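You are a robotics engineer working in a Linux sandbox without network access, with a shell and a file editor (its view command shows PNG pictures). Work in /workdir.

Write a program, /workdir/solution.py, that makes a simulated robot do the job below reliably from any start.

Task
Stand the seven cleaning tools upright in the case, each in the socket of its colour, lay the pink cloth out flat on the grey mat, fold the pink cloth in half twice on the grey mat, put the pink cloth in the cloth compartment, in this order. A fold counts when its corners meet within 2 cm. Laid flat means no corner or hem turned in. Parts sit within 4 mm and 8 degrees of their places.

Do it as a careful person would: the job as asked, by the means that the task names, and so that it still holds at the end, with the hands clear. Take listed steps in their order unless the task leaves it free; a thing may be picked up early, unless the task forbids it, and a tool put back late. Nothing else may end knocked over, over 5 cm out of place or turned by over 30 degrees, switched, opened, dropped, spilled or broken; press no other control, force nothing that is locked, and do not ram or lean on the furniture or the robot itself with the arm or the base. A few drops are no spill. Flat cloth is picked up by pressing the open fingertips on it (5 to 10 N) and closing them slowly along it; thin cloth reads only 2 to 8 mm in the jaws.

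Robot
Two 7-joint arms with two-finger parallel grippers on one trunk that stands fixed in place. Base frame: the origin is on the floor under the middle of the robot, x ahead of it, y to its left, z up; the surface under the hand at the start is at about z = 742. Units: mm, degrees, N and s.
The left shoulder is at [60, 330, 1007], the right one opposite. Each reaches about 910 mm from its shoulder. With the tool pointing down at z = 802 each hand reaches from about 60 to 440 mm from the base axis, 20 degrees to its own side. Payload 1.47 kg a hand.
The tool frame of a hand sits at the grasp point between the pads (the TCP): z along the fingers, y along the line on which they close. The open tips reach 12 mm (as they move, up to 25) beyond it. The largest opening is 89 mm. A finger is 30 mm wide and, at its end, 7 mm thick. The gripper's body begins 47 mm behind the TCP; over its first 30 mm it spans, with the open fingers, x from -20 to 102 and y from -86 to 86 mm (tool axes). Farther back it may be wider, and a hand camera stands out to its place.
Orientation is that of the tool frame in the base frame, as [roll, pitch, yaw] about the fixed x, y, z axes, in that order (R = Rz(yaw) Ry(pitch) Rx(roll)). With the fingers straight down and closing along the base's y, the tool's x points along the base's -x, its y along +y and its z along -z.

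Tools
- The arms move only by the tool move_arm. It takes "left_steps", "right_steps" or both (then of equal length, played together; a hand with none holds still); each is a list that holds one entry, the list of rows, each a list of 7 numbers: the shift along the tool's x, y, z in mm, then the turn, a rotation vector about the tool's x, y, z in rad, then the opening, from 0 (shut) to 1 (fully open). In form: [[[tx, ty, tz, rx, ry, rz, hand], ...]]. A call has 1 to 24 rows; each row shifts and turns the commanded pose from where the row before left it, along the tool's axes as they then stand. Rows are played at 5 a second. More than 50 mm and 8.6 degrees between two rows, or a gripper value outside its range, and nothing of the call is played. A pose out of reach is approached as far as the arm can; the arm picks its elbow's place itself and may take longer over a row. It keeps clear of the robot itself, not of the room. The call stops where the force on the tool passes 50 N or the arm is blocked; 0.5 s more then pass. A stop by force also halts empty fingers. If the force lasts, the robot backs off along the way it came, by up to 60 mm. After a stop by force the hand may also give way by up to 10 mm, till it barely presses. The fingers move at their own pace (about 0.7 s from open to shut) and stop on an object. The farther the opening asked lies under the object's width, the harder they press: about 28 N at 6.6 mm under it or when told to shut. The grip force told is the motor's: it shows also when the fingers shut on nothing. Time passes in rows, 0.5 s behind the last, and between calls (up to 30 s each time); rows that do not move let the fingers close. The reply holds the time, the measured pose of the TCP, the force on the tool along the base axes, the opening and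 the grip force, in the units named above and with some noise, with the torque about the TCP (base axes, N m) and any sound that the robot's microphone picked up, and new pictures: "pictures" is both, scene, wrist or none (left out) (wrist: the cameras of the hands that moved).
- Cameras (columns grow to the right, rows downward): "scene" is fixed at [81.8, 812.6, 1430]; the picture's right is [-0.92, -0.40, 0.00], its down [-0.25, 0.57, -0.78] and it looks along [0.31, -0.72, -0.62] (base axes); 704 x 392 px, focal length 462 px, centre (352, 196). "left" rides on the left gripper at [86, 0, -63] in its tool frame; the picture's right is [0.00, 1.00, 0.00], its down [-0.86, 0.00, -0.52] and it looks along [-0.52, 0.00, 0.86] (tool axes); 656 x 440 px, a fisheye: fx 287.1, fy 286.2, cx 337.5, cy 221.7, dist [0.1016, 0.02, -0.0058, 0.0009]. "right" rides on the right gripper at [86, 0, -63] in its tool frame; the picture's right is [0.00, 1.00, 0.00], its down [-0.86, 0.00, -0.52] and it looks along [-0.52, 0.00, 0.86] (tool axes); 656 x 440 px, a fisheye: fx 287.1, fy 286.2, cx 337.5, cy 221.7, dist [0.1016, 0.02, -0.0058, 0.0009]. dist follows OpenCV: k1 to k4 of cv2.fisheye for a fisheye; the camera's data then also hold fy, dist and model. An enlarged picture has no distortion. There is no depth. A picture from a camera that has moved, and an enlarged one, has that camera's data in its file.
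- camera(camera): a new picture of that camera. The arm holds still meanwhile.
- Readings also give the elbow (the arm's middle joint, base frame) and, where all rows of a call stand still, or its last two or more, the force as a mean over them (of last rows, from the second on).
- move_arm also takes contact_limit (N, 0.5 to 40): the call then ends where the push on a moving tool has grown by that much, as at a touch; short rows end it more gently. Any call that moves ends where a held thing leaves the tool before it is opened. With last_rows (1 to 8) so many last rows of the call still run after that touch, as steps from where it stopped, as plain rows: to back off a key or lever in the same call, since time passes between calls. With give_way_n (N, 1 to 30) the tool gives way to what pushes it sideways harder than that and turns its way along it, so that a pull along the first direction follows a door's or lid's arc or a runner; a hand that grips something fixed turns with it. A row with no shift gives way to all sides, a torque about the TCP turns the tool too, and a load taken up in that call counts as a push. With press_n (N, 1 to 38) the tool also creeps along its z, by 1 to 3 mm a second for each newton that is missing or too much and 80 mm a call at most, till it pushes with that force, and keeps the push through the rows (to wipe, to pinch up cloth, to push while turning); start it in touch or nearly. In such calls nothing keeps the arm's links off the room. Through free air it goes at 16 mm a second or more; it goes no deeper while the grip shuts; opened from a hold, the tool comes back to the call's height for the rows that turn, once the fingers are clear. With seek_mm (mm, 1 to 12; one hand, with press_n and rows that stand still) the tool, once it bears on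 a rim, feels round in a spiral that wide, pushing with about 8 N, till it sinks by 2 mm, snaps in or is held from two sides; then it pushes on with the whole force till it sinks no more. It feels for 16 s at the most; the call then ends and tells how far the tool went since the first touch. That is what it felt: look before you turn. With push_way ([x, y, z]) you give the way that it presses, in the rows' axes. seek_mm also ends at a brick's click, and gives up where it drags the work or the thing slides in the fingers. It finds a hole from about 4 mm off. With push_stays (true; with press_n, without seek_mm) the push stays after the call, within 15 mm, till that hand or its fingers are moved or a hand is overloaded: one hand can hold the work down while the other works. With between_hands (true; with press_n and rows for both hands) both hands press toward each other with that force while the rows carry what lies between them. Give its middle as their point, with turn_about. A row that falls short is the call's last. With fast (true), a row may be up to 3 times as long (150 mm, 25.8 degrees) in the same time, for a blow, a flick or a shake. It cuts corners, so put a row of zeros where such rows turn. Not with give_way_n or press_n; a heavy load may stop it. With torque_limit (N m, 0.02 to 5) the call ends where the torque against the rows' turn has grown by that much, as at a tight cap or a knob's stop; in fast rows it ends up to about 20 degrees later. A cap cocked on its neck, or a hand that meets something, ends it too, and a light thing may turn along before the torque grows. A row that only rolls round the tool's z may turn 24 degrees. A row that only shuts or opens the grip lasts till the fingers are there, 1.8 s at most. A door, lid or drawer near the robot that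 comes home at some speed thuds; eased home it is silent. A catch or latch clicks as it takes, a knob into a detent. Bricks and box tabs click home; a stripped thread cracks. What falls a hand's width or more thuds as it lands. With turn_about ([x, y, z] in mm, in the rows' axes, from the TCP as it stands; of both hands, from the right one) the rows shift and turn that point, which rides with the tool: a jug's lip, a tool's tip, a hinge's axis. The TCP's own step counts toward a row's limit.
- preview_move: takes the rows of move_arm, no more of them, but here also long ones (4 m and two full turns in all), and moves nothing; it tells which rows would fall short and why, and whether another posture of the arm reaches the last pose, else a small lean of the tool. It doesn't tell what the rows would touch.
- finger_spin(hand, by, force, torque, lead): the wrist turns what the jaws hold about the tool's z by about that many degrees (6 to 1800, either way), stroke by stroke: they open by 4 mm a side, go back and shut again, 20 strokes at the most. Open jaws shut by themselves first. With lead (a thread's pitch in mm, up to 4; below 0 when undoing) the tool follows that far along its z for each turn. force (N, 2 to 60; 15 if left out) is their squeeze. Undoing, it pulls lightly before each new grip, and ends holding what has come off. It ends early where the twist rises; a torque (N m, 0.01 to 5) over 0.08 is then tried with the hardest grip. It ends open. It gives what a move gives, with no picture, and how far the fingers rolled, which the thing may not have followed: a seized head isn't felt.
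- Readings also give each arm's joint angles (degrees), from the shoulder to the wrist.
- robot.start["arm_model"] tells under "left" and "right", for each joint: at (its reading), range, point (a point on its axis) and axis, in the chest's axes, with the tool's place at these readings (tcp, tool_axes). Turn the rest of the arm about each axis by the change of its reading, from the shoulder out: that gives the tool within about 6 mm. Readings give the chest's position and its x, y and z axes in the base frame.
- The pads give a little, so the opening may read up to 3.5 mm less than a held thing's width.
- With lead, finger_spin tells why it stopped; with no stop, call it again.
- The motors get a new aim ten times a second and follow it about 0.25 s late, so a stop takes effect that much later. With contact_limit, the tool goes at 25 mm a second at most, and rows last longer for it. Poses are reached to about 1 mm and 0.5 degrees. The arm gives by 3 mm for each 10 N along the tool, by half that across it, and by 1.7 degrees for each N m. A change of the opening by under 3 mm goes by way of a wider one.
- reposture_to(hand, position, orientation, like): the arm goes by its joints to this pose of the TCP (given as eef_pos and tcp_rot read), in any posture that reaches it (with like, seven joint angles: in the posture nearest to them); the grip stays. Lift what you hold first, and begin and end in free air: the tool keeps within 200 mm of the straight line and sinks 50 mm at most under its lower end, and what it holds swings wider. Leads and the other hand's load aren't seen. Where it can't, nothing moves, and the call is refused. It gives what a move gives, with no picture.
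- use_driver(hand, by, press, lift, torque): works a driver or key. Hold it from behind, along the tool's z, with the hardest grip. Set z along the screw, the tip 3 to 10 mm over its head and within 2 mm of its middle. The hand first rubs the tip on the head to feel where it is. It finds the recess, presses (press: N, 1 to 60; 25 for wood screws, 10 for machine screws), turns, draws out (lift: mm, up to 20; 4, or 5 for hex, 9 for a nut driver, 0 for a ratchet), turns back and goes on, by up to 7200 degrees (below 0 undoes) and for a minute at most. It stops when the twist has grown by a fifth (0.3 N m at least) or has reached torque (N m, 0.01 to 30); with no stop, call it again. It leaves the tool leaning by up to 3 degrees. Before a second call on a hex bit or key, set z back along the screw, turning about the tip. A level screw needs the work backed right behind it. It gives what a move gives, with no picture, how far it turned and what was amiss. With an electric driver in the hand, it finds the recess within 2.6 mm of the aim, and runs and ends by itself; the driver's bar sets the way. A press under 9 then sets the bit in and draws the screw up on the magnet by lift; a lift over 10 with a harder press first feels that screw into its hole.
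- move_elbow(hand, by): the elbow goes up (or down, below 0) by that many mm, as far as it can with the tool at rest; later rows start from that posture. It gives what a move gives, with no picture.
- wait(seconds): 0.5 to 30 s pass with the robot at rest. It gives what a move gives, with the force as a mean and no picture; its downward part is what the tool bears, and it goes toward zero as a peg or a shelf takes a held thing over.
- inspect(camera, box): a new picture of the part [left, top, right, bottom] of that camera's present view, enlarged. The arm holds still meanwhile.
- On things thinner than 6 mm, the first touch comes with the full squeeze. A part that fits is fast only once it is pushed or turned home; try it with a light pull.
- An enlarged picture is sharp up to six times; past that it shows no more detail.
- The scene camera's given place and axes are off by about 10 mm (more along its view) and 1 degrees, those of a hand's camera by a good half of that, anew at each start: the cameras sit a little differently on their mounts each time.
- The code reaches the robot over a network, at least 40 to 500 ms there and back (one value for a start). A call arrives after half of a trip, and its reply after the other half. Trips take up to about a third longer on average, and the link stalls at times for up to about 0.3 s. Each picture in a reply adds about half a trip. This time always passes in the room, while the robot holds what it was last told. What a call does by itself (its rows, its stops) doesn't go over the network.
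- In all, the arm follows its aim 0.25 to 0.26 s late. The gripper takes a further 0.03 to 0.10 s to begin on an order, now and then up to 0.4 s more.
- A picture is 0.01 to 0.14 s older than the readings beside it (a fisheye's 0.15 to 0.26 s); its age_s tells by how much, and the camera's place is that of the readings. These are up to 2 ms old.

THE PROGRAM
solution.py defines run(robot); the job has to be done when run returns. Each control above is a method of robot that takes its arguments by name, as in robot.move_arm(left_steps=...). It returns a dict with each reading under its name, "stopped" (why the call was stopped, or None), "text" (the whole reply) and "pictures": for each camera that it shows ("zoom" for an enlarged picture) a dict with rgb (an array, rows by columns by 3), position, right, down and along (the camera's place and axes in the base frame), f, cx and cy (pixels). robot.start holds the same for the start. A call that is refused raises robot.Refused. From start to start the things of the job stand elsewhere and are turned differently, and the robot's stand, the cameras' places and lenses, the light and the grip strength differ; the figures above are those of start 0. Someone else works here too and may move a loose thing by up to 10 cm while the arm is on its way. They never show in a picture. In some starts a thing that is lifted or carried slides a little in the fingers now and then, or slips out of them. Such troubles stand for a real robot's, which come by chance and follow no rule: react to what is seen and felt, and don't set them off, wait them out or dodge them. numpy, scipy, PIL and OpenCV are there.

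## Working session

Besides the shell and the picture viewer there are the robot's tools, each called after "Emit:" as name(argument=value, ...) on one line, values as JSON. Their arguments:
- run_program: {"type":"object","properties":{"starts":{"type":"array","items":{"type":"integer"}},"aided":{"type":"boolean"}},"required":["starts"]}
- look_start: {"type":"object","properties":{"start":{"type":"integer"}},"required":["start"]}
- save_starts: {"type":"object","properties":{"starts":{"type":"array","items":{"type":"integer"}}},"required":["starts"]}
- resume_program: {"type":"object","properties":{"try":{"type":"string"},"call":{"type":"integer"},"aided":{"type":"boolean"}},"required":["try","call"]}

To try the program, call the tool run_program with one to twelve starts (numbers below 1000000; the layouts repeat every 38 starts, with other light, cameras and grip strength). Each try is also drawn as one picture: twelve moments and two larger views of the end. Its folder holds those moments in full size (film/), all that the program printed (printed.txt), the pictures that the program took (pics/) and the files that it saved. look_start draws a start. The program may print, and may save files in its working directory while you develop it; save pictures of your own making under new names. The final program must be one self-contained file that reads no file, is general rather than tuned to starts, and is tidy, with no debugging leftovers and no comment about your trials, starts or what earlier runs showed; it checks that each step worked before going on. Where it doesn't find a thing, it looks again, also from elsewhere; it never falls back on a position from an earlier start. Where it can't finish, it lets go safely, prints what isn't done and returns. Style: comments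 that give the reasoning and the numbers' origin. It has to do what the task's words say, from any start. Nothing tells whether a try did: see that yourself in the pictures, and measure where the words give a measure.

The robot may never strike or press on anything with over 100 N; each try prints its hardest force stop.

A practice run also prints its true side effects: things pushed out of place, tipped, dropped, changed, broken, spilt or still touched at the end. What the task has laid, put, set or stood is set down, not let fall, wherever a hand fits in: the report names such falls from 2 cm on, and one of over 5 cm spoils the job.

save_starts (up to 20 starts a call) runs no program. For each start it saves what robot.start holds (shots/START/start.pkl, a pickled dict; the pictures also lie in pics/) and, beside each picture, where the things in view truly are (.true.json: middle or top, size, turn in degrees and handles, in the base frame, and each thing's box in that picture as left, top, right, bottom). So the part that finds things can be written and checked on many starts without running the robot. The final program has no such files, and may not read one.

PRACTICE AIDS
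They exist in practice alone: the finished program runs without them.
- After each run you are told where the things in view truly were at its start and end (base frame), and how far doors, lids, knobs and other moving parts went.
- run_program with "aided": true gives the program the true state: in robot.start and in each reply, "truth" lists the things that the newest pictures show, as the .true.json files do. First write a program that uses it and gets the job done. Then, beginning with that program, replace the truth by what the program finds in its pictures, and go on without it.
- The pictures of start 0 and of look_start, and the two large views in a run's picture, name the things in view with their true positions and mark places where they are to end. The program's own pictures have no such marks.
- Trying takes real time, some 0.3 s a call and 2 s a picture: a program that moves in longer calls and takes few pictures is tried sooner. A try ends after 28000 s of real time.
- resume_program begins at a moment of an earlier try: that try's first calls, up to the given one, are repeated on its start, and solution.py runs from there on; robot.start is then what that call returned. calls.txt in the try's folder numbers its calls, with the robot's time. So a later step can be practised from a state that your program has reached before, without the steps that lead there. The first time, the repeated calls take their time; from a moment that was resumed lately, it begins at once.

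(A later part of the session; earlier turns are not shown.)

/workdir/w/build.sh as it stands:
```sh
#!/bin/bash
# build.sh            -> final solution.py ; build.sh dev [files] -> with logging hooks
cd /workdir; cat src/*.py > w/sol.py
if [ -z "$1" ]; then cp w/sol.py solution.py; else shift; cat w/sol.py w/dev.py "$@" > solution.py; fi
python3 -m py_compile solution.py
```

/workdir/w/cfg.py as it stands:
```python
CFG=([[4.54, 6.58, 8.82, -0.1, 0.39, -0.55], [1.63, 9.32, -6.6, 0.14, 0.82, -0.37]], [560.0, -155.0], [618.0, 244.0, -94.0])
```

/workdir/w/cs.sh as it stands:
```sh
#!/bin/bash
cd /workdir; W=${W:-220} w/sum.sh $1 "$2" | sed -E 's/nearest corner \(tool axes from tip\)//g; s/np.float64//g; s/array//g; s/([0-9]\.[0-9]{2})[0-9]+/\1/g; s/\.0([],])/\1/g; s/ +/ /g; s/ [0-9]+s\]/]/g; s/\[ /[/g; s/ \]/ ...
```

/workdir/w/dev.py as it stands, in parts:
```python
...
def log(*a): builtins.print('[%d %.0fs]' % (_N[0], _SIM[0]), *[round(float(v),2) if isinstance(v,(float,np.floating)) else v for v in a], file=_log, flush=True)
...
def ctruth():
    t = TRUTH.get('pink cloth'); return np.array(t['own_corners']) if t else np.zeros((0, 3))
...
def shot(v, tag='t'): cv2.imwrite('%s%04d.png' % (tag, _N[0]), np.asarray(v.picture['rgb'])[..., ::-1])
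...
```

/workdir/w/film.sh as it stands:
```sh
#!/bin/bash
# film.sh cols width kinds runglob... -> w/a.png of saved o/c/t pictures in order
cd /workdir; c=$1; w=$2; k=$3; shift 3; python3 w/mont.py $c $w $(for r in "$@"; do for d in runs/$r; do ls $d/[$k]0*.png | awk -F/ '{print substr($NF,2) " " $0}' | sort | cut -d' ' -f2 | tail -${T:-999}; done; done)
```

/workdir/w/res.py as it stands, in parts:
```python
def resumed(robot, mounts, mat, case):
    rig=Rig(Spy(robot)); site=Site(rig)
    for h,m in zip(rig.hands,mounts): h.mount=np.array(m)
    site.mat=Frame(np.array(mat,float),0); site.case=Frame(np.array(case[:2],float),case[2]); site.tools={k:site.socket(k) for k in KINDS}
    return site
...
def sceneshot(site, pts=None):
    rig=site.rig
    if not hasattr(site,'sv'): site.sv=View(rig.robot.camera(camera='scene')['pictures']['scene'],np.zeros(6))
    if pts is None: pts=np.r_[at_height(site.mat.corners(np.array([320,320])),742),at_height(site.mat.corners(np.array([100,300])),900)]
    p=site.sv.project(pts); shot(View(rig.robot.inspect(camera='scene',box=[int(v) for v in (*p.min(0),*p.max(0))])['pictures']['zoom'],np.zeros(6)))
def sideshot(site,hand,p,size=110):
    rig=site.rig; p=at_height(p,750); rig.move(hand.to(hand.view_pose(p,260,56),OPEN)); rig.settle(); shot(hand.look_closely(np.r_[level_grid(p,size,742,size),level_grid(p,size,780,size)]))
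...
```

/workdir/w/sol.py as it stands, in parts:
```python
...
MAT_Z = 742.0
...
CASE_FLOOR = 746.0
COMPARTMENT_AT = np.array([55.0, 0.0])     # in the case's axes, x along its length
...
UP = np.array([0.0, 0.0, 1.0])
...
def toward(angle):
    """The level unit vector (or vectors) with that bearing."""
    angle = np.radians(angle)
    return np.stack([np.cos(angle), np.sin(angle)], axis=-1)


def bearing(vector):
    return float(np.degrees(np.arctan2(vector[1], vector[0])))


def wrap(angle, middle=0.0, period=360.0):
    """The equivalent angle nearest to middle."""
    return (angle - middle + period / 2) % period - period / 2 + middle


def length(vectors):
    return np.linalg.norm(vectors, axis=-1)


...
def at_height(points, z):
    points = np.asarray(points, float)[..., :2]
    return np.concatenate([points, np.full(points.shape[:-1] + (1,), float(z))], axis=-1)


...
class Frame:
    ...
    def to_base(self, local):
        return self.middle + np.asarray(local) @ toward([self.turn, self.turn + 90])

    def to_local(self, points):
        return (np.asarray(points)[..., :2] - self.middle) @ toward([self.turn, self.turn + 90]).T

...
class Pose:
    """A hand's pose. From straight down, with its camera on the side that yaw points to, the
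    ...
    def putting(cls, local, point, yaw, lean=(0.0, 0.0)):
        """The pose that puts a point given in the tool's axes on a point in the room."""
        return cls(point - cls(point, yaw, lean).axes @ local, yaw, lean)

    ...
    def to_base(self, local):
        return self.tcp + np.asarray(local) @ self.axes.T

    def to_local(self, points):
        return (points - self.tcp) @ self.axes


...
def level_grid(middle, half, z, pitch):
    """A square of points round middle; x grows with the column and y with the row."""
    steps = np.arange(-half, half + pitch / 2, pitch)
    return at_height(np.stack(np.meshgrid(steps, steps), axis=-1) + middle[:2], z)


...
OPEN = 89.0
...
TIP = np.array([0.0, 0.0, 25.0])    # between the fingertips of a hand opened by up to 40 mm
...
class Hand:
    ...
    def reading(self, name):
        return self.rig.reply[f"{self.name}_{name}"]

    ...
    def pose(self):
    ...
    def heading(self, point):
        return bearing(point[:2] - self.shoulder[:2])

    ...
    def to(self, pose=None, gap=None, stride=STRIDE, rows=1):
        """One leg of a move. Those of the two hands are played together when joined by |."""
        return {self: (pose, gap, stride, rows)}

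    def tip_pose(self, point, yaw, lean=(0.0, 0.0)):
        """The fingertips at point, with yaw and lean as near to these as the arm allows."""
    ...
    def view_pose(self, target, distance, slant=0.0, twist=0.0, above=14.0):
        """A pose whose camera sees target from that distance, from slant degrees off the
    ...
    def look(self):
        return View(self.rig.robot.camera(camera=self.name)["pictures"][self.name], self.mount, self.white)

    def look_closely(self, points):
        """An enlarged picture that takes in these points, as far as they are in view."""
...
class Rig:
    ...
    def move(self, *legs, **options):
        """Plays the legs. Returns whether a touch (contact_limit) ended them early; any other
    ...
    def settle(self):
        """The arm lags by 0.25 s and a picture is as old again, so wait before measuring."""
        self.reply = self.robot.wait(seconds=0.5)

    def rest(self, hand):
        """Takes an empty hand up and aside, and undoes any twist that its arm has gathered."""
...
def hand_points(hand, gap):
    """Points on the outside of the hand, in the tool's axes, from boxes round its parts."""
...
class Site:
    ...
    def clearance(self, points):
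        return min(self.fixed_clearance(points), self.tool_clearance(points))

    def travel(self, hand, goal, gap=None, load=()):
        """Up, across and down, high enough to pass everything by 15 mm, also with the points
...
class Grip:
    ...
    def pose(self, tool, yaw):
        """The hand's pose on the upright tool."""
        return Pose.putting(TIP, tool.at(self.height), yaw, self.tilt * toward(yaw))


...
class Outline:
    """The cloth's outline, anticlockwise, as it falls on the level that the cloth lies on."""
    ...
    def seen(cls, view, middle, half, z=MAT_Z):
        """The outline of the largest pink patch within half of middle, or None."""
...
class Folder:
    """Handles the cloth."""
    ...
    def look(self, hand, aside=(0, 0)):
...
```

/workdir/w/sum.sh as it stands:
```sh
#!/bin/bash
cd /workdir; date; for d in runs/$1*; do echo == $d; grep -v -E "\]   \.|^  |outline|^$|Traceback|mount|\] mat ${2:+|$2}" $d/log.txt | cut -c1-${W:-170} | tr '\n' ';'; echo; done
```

View /workdir/w/a.png

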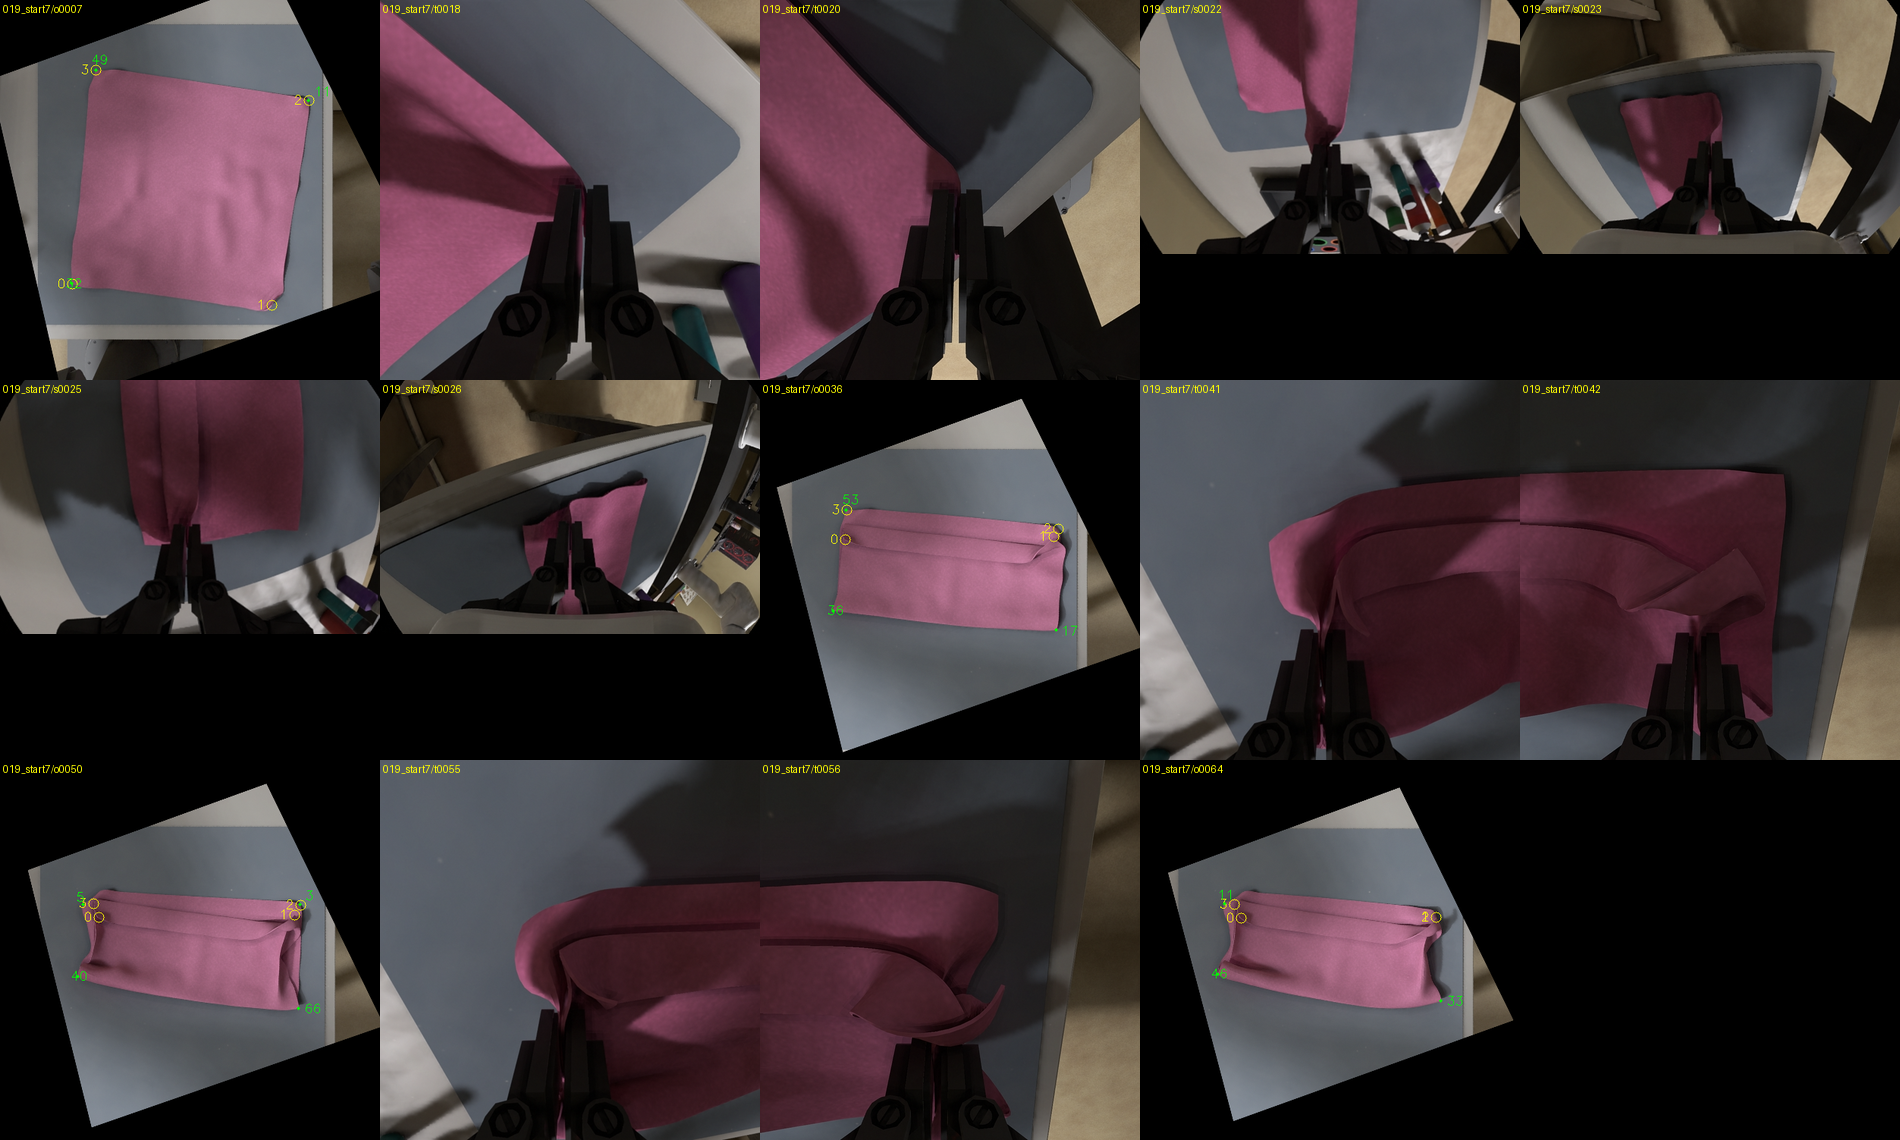

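```bash
cd /workdir
cat > w/exp5.py <<'E'
def edge_pinch(site, specs, bite, gap, flat=0, press=8, stay=0.7):
    """specs: hand -> (edge point, inward bearing, yaw). returns poses after closing"""
    rig=site.rig; P={}
    for h,(p,u,yaw) in specs.items():
        P[h]=Pose.putting(TIP,at_height(p+(bite-gap/2)*toward(u),MAT_Z+abs(np.sin(np.radians(flat)))*(gap/2+7)),yaw,flat*toward(u))
    def legs(rise=None,on=0,**k): return dict(it for h,p in P.items() for it in h.to(None if rise is None else p+at_height(on*toward(specs[h][1]),rise),**k).items())
    for h in P: site.travel(h,P[h]+50*UP,gap)
    rig.move(legs(15,stride=20)); rig.move(legs(3,stride=10)); rig.move(legs(rows=4),press_n=press)
    P={h:h.pose for h in P}
    rig.move(legs(0,stay*gap/2,gap=0,rows=8),legs(rows=2),press_n=press)
    P={h:h.pose for h in P}
    rig.move(legs(10,1,stride=5),legs(35,6,stride=15)); rig.settle()
    for h in P:
        shot(h.look_closely(h.pose.to_base(TIP + np.array([[0, -55, -30], [85, 75, 35]])))); log('P',h.name[0],'g',h.gap,*[h.pose.to_local(c)-TIP for c in ctruth() if length(c-h.tip)<120])
    return P
def arc(site, specs, P, ends, short, low, lean, opening):
    rig=site.rig
    def legs(a, up=0, on=0, **options):
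        leg = {}; share=(1-np.cos(np.radians(a)))/2
        for h,(p,u,yaw) in specs.items():
            start=P[h].to_base(TIP)[:2]; end=ends[h]-short*toward(u)
            height=low+(0.93*length(end-start)/2-low)*np.sin(np.radians(a))**1.2+up
            leg |= h.to(h.tip_pose(at_height(start+share*(end-start)+on*toward(u), MAT_Z + height), yaw, -lean*max(0,a-90)/90*toward(u)), **options)
        return leg
    rig.move(*(legs(a, stride=22) for a in (35,55,75,90)))
    for h in ends:
        i=np.argmin([length(c[:2]-ends[h])+3*c[2] for c in C0]); h.look(); d=(ctruth()[i]-C0[i])[:2]; ends[h]=ends[h]+(d@toward(specs[h][1]))*toward(specs[h][1]); log('base moved',d)
    rig.move(*(legs(a, stride=22) for a in (110,130,145,160,180)))
    for h in ends: shot(h.look(),'s')
    log('held', ctruth().tolist(), [(h.tip,h.reading('force')[1]) for h in ends])
    rig.move(legs(180, gap=opening, rows=3), legs(180, 8,25, stride=10), legs(180, 100,25))
def folds(site,f):
    global C0
    rig=site.rig; L,R=rig.hands
    q=f.look(R).quad; C0=ctruth(); u=bearing(q[1]+q[2]-q[0]-q[3]); side=toward(u+90)
    specs={L:(q[3]-20*side,u,u-90),R:(q[0]+20*side,u,u-90)}
    P=edge_pinch(site,specs,28,36); arc(site,specs,P,{L:q[2]-22*side,R:q[1]+22*side},24,14,0,24); rig.rest(L)
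    q=f.look(R).quad; C0=ctruth(); l,r=q[2:].mean(0),q[:2].mean(0); u=bearing(l-r); specs={R:(r,u,u-90)}; log('ONCE',C0.tolist())
    P=edge_pinch(site,specs,34,42,7,10); arc(site,specs,P,{R:l},24,20,0,30)
    o=f.look(R); log('TWICE',ctruth().tolist(),TRUTH['pink cloth']['top_z']); rig.rest(R); sideshot(site,L,o.middle,80); rig.move(L.to(L.pose+100*UP))
    return o
def stow(site,o,bite=45,gap=56):
        rig, quad, hand = site.rig, o.quad, site.rig.left
        start, end = quad[2:].mean(axis=0), quad[:2].mean(axis=0)
        way, size = bearing(end - start), length(end - start); y0=way+90
        middle = site.case.to_base(COMPARTMENT_AT); options = []; free=size-30
        for trail in site.case.turn + np.arange(0, 360, 90):
            yaw = y0 + trail - way
            path = [hand.tip_pose(at_height(middle + along * toward(trail), CASE_FLOOR + height), yaw)
                    for along, height in ((size / 2-10, free + 40), (size / 2-10, free+5), (size / 2 - 40, free - 25), (45 - size / 2, 30), (30 - size / 2, 12))]
            room = min(site.clearance(pose.to_base(hand_points(hand, 30))) for pose in path)
            options.append((min(room, 8) - length(path[-1].lean) / 20 - abs(wrap(yaw - hand.heading(middle))) / 60, trail, path))
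        _, trail, path = max(options, key=lambda option: option[0])
        edge_pinch(site,{hand:(start,way,y0)},bite,gap,8,10)
        rig.move(hand.to(hand.tip_pose(at_height((start + end) / 2, MAT_Z + size), y0), stride=20), hand.to(hand.tip_pose(at_height((start + end) / 2, 1020), y0), stride=25))
        sceneshot(site,hand.tip+np.array([[-110,0,-170],[110,0,50]]))
        rig.move(hand.to(hand.tip_pose(at_height(path[0].to_base(TIP), 1020), path[0].yaw), stride=25), hand.to(path[0], stride=25), hand.to(rows=3))
        rig.move(*(hand.to(pose, stride=15) for pose in path[1:]))
        rig.move(hand.to(gap=30, rows=3))
        rig.move(hand.to(hand.pose + 40 * UP, stride=10), hand.to(hand.pose + 130 * UP))
        m=at_height(middle,CASE_FLOOR); rig.move(hand.to(hand.view_pose(m,330),OPEN)); rig.settle(); Outline.seen(hand.look_closely(level_grid(m,110,750,110)),m,160); log('STOWED',ctruth().tolist(),TRUTH['pink cloth']['top_z'])
def run(robot):
    site=resumed(robot,*CFG); rig=site.rig; f=Folder(site)
    try:
        stow(site,folds(site,f))
    except Exception:
        log(traceback.format_exc()); rig.robot.wait(seconds=1); rig.robot.camera(camera='scene')
E
w/build.sh dev w/cfg.py w/res.py w/exp5.py
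```

```text
(no output)
```

Emit:
resume_program(try="015_start7", call=134, aided=true)

```text
start 7: the program ran to its end; ended at 437 s after 76 calls; force stops 0; side effects: none; picture: runs/020_start7/film.png
truly, at the start (base frame, mm): black kit case middle [618.0, 244.0, 755.0], turned -94.0 degrees; blue screen spray middle [405.0, 447.0, 788.0], turned 42.0 degrees; red air duster middle [441.0, 161.0, 792.0], turned -107.0 degrees; purple dropper bottle middle [427.0, 94.0, 779.0], turned -81.0 degrees; yellow keyboard brush middle [385.0, 283.0, 783.0], turned -88.0 degrees; green gel pot middle [462.0, 235.0, 768.0], turned 141.0 degrees; orange swab tube middle [383.0, 205.0, 782.0], turned 174.0 degrees; teal lens pen middle [472.0, 94.0, 778.0], turned 41.0 degrees; pink cloth middle [587.0, -113.0, 760.0], its own corners [[494.0, -69.0, 757.0], [564.0, -99.0, 743.0], [570.0, -166.0, 765.0], [652.0, -12.0, 743.0]], 32% lying open; grey mat top [560.0, -155.0, 742.0], turned -90.0 degrees; cloth compartment top [615.0, 189.0, 746.0], turned -94.0 degrees
truly, at the end (base frame, mm): black kit case middle [618.0, 244.0, 755.0], turned -94.0 degrees; blue screen spray middle [405.0, 447.0, 788.0], turned 42.0 degrees; red air duster middle [441.0, 161.0, 792.0], turned -107.0 degrees; purple dropper bottle middle [427.0, 94.0, 779.0], turned -81.0 degrees; yellow keyboard brush middle [385.0, 283.0, 783.0], turned -88.0 degrees; green gel pot middle [462.0, 235.0, 768.0], turned 141.0 degrees; orange swab tube middle [383.0, 205.0, 782.0], turned 174.0 degrees; teal lens pen middle [472.0, 94.0, 778.0], turned 41.0 degrees; pink cloth middle [602.0, 195.0, 755.0], its own corners [[673.0, 270.0, 747.0], [668.0, 256.0,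 770.0], [657.0, 243.0, 760.0], [648.0, 144.0, 748.0]], 27% lying open; grey mat top [560.0, -155.0, 742.0], turned -90.0 degrees; cloth compartment top [615.0, 189.0, 746.0], turned -94.0 degrees
truly, parts that move: light switch rocker turns from -7 (shut) to 7 (open) degrees: 7 at the start, 7 to 7 on the way, 7 at the end
```

```bash
cd /workdir; W=330 w/cs.sh 020 | tr ';' '\n'; w/film.sh 5 380 tos '020*'
```

```text
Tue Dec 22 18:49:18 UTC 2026
== runs/020_start7
[19] P l g 8.5 [-17.7 3.5 1.5]
[20] P r g 2.6 [5.6 -0.5 -23.2]
[22] base moved [0. 0.]
[23] base moved [0. 1.]
[26] held [[671,-45,754],[635,-300,778],[654,-317,743],[692,-48,743]] [(([670.9,-61.6,757.7]),-0.8),(([636.4,-294. ,754.8]),0.6)]
[34] ONCE [[691,-49,768],[671,-308,743],[654,-317,743],[692,-48,743]]
[43] P r g 1.7 [51. 10.7 -1.9] [40. 20.5 0.9]
[45] base moved [0. 0.]
[47] held [[706,-47,757],[668,-91,766],[672,-81,768],[692,-48,743]] [(([634.4,-60.1,762.5]),0.4)]
[52] TWICE [[708,-46,748],[690,-48,772],[675,-61,763],[692,-47,743]] 772.0
[66] P l g 3.4 [56.7 -23. -3.] [40.7 14.5 -27.9] [33.6 11. -13.2] [47. -34.4 25.6]
[76] STOWED [[673,270,747],[668,256,770],[657,243,760],[648,144,748]] 780.0
```

View /workdir/w/a.png

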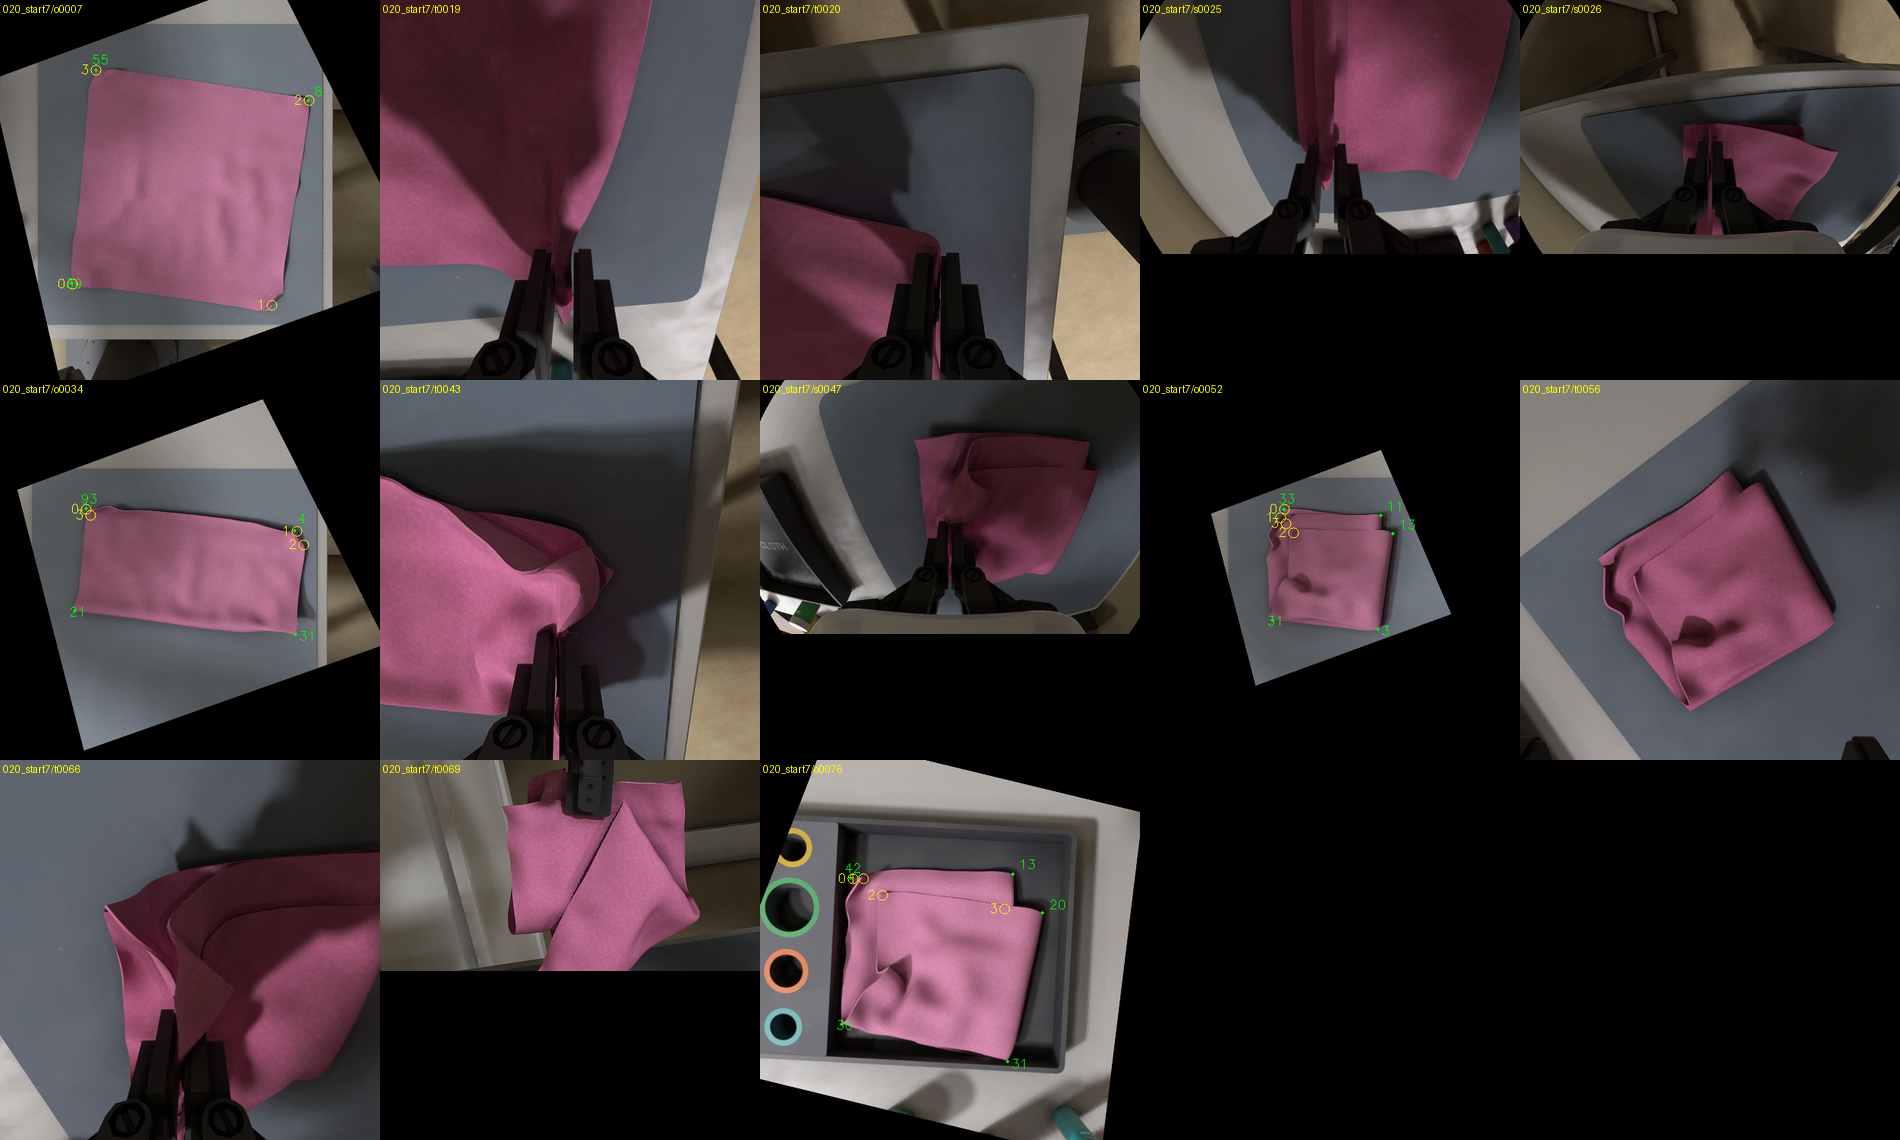

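```bash
cd /workdir && wc -l src/*.py w/*.py && cat src/10_base.py
```

```text
   227 src/10_base.py
   202 src/20_rig.py
   142 src/30_find.py
   133 src/32_toolsee.py
   222 src/35_site.py
   233 src/40_tools.py
   125 src/50_clothsee.py
   258 src/60_cloth.py
    52 w/cal0.py
     1 w/cfg.py
    67 w/dev.py
    54 w/exp1.py
    17 w/exp2.py
    13 w/exp3.py
     9 w/exp4.py
    67 w/exp5.py
    20 w/hue.py
    22 w/hue2.py
    78 w/lib0.py
     5 w/mkcfg.py
    24 w/mont.py
    11 w/pic.py
    21 w/prof.py
    57 w/res.py
    10 w/rv.py
  1542 w/sol.py
     8 w/t1.py
    14 w/t2.py
    22 w/t3.py
    14 w/t4.py
    12 w/t5.py
    22 w/t6.py
    15 w/t7.py
    24 w/t8.py
    19 w/tab.py
  3762 total
"""Packs the cleaning kit: seven tools into their sockets, then the cloth, spread and folded.

Everything is found with the two hand cameras, which are first calibrated on the case's
coloured rings. Every step is a loop of look, act, look again, so a thing that was moved or
that slipped is simply found anew. Lengths are in mm and angles in degrees, in the base frame.
"""
import itertools
from dataclasses import dataclass
from functools import cached_property

import cv2
import numpy as np
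from scipy.ndimage import gaussian_filter1d, map_coordinates, maximum_filter1d
from scipy.optimize import least_squares
from scipy.spatial import cKDTree
from scipy.spatial.transform import Rotation

# ------------------------------------------------------------------------------------------
# The workplace and the things (sizes as measured; their places are always looked for)
# ------------------------------------------------------------------------------------------
TABLE_Z = 740.0
MAT_Z = 742.0
MAT_SIZE = np.array([380.0, 360.0])
TABLE_FROM_MAT = np.array([[-210.0, -192.0], [320.0, 650.0]])     # its corners; a wall is behind
CASE_SIZE = np.array([298.0, 188.0])
CASE_TOP = 770.0
CASE_FLOOR = 746.0
COMPARTMENT_AT = np.array([55.0, 0.0])     # in the case's axes, x along its length
COMPARTMENT_SIZE = 180.0
RING_WIDTH = 4.0
SOCKET_PLAY = 1.0                   # a socket's radius exceeds its tool's by this much
UP = np.array([0.0, 0.0, 1.0])


@dataclass(frozen=True)
class Kind:
    """A cleaning tool: a coloured cylinder with a neutral top, and the socket it belongs in."""
    name: str
    hue: float          # of body and ring, in white light
    socket: tuple       # in the case's axes
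    radius: float
    rims: tuple         # (radius, height) of each edge round it, from the top of the body up

    @property
    def body(self):
        return self.rims[0][1]

    @property
    def height(self):
        return self.rims[-1][1]

    @property
    def shoulder(self):
        """The height up to which it has its full width."""
        return max(height for radius, height in self.rims if radius >= self.radius)


KINDS = (       # in packing order: those held lowest go first, while there is most room
    Kind("green gel pot", 129, (-69, 23), 18, ((18.3, 44), (18.3, 54.5), (16.8, 56))),
    Kind("purple dropper bottle", 268, (-122, -62), 13, ((13, 52), (7, 58.5), (7, 68), (2.5, 79))),
    Kind("yellow keyboard brush", 42, (-69, 69), 10, ((10, 58), (8.2, 66), (8, 86))),
    Kind("blue screen spray", 222, (-122, 62), 16, ((16, 74), (8, 82), (6, 86), (6, 96), (5, 97))),
    Kind("teal lens pen", 181, (-69, -69), 9.5, ((9.8, 64), (9.8, 74.5), (8.3, 76))),
    Kind("orange swab tube", 19, (-69, -26), 12, ((12.3, 72), (12.3, 82.5), (10.8, 84))),
    Kind("red air duster", 2, (-122, 0), 17, ((17, 82), (8, 90), (6, 94), (6, 104), (5, 105))),
)


class Setback(Exception):
    """A step did not go as planned; its caller makes things safe, looks and tries again."""


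class Slipped(Setback):
    """What a hand held has left it."""


# ------------------------------------------------------------------------------------------
# Geometry
# ------------------------------------------------------------------------------------------
def toward(angle):
    """The level unit vector (or vectors) with that bearing."""
    angle = np.radians(angle)
    return np.stack([np.cos(angle), np.sin(angle)], axis=-1)


def bearing(vector):
    return float(np.degrees(np.arctan2(vector[1], vector[0])))


def wrap(angle, middle=0.0, period=360.0):
    """The equivalent angle nearest to middle."""
    return (angle - middle + period / 2) % period - period / 2 + middle


def length(vectors):
    return np.linalg.norm(vectors, axis=-1)


def unit(vectors):
    return vectors / np.maximum(np.linalg.norm(vectors, axis=-1, keepdims=True), 1e-9)


def at_height(points, z):
    points = np.asarray(points, float)[..., :2]
    return np.concatenate([points, np.full(points.shape[:-1] + (1,), float(z))], axis=-1)


def outside(*excess):
    """The distance from a box or cylinder, given by how much a point exceeds each extent."""
    excess = np.array(excess)
    return np.linalg.norm(np.maximum(excess, 0), axis=0) + np.minimum(excess.max(axis=0), 0)


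@dataclass(frozen=True)
class Frame:
    """Where something lies on the table and how it is turned."""
    middle: np.ndarray
    turn: float

    def to_base(self, local):
        return self.middle + np.asarray(local) @ toward([self.turn, self.turn + 90])

    def to_local(self, points):
        return (np.asarray(points)[..., :2] - self.middle) @ toward([self.turn, self.turn + 90]).T

    def corners(self, size):
        return self.to_base(np.array([[-1, -1], [1, -1], [1, 1], [-1, 1]]) * size / 2)


@dataclass(frozen=True)
class Pose:
    """A hand's pose. From straight down, with its camera on the side that yaw points to, the
    fingers swing out along the level vector lean, by as many degrees as that is long. Unlike
    roll, pitch and yaw these numbers blend smoothly, and yaw tells which way the wrist turns."""
    tcp: np.ndarray
    yaw: float
    lean: np.ndarray = (0.0, 0.0)

    @cached_property
    def axes(self):
        swing = Rotation.from_rotvec([self.lean[1], -self.lean[0], 0], degrees=True)
        return (swing * Rotation.from_euler("xz", [180, self.yaw], degrees=True)).as_matrix()

    @classmethod
    def putting(cls, local, point, yaw, lean=(0.0, 0.0)):
        """The pose that puts a point given in the tool's axes on a point in the room."""
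        return cls(point - cls(point, yaw, lean).axes @ local, yaw, lean)

    def __add__(self, shift):
        return Pose(self.tcp + shift, self.yaw, self.lean)

    def moved_with(self, start, end):
        """The same pose on a thing that has moved from one frame on the table to another."""
        turn = Frame(np.zeros(2), end.turn - start.turn)
        return Pose(at_height(end.to_base(start.to_local(self.tcp)), self.tcp[2]),
                    self.yaw + turn.turn, turn.to_base(self.lean))

    def to_base(self, local):
        return self.tcp + np.asarray(local) @ self.axes.T

    def to_local(self, points):
        return (points - self.tcp) @ self.axes


# ------------------------------------------------------------------------------------------
# Pictures
# ------------------------------------------------------------------------------------------
class View:
    """A picture with its camera, corrected by mount (a shift and a turn in the camera's axes)
    and by white (the colour in which it shows a neutral surface)."""

    def __init__(self, picture, mount, white=1.0):
        self.picture, self.white = picture, white
        given = np.array([picture["right"], picture["down"], picture["along"]])
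        self.position = picture["position"] + mount[:3] @ given
        self.axes = Rotation.from_rotvec(mount[3:] @ given, degrees=True).apply(given)
        self.focal = np.array([picture["f"], picture.get("fy", picture["f"])])
        self.centre = np.array([picture["cx"], picture["cy"]]) - 0.75       # as array indices
        self.size = np.array(picture["rgb"].shape[1::-1])

    @cached_property
    def rgb(self):
        return (np.asarray(self.picture["rgb"]) / self.white).astype(np.float32)

    def _image_radius(self, angle):
        if self.picture.get("model") != "fisheye":
            return np.tan(np.minimum(angle, 1.5))
        return angle * np.polyval([*self.picture["dist"][::-1], 1.0], angle ** 2)

    def project(self, points):
        seen = (np.asarray(points) - self.position) @ self.axes.T
        angle = np.arctan2(length(seen[..., :2]), seen[..., 2])
        return self.centre + self.focal * unit(seen[..., :2]) * self._image_radius(angle)[..., None]

    def on_level(self, pixels, z):
        """Where the rays of these pixels meet the level z."""
        offset = (pixels - self.centre) / self.focal
        angles = np.linspace(0, 1.5, 1500)
        angle = np.interp(length(offset), self._image_radius(angles), angles)[..., None]
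        rays = np.concatenate([unit(offset) * np.sin(angle), np.cos(angle)], axis=-1) @ self.axes
        return self.position + rays * (z - self.position[2]) / rays[..., 2:]

    def shows(self, points):
        pixels = self.project(points)
        return np.all((pixels >= 0) & (pixels <= self.size - 1), axis=-1)

    def sample(self, image, points):
        """A one-channel image's values where these points appear (0 outside the picture)."""
        pixels = self.project(points)
        return map_coordinates(image, [pixels[..., 1], pixels[..., 0]], order=1)

    def resample(self, image, grid):
        """The image as it falls on a grid of points, such as that of level_grid."""
        pixels = self.project(grid).astype(np.float32)
        return cv2.remap(image, pixels[..., 0], pixels[..., 1], cv2.INTER_LINEAR)


def level_grid(middle, half, z, pitch):
    """A square of points round middle; x grows with the column and y with the row."""
    steps = np.arange(-half, half + pitch / 2, pitch)
    return at_height(np.stack(np.meshgrid(steps, steps), axis=-1) + middle[:2], z)


def peak(image):
    return np.unravel_index(np.argmax(image), image.shape)
```

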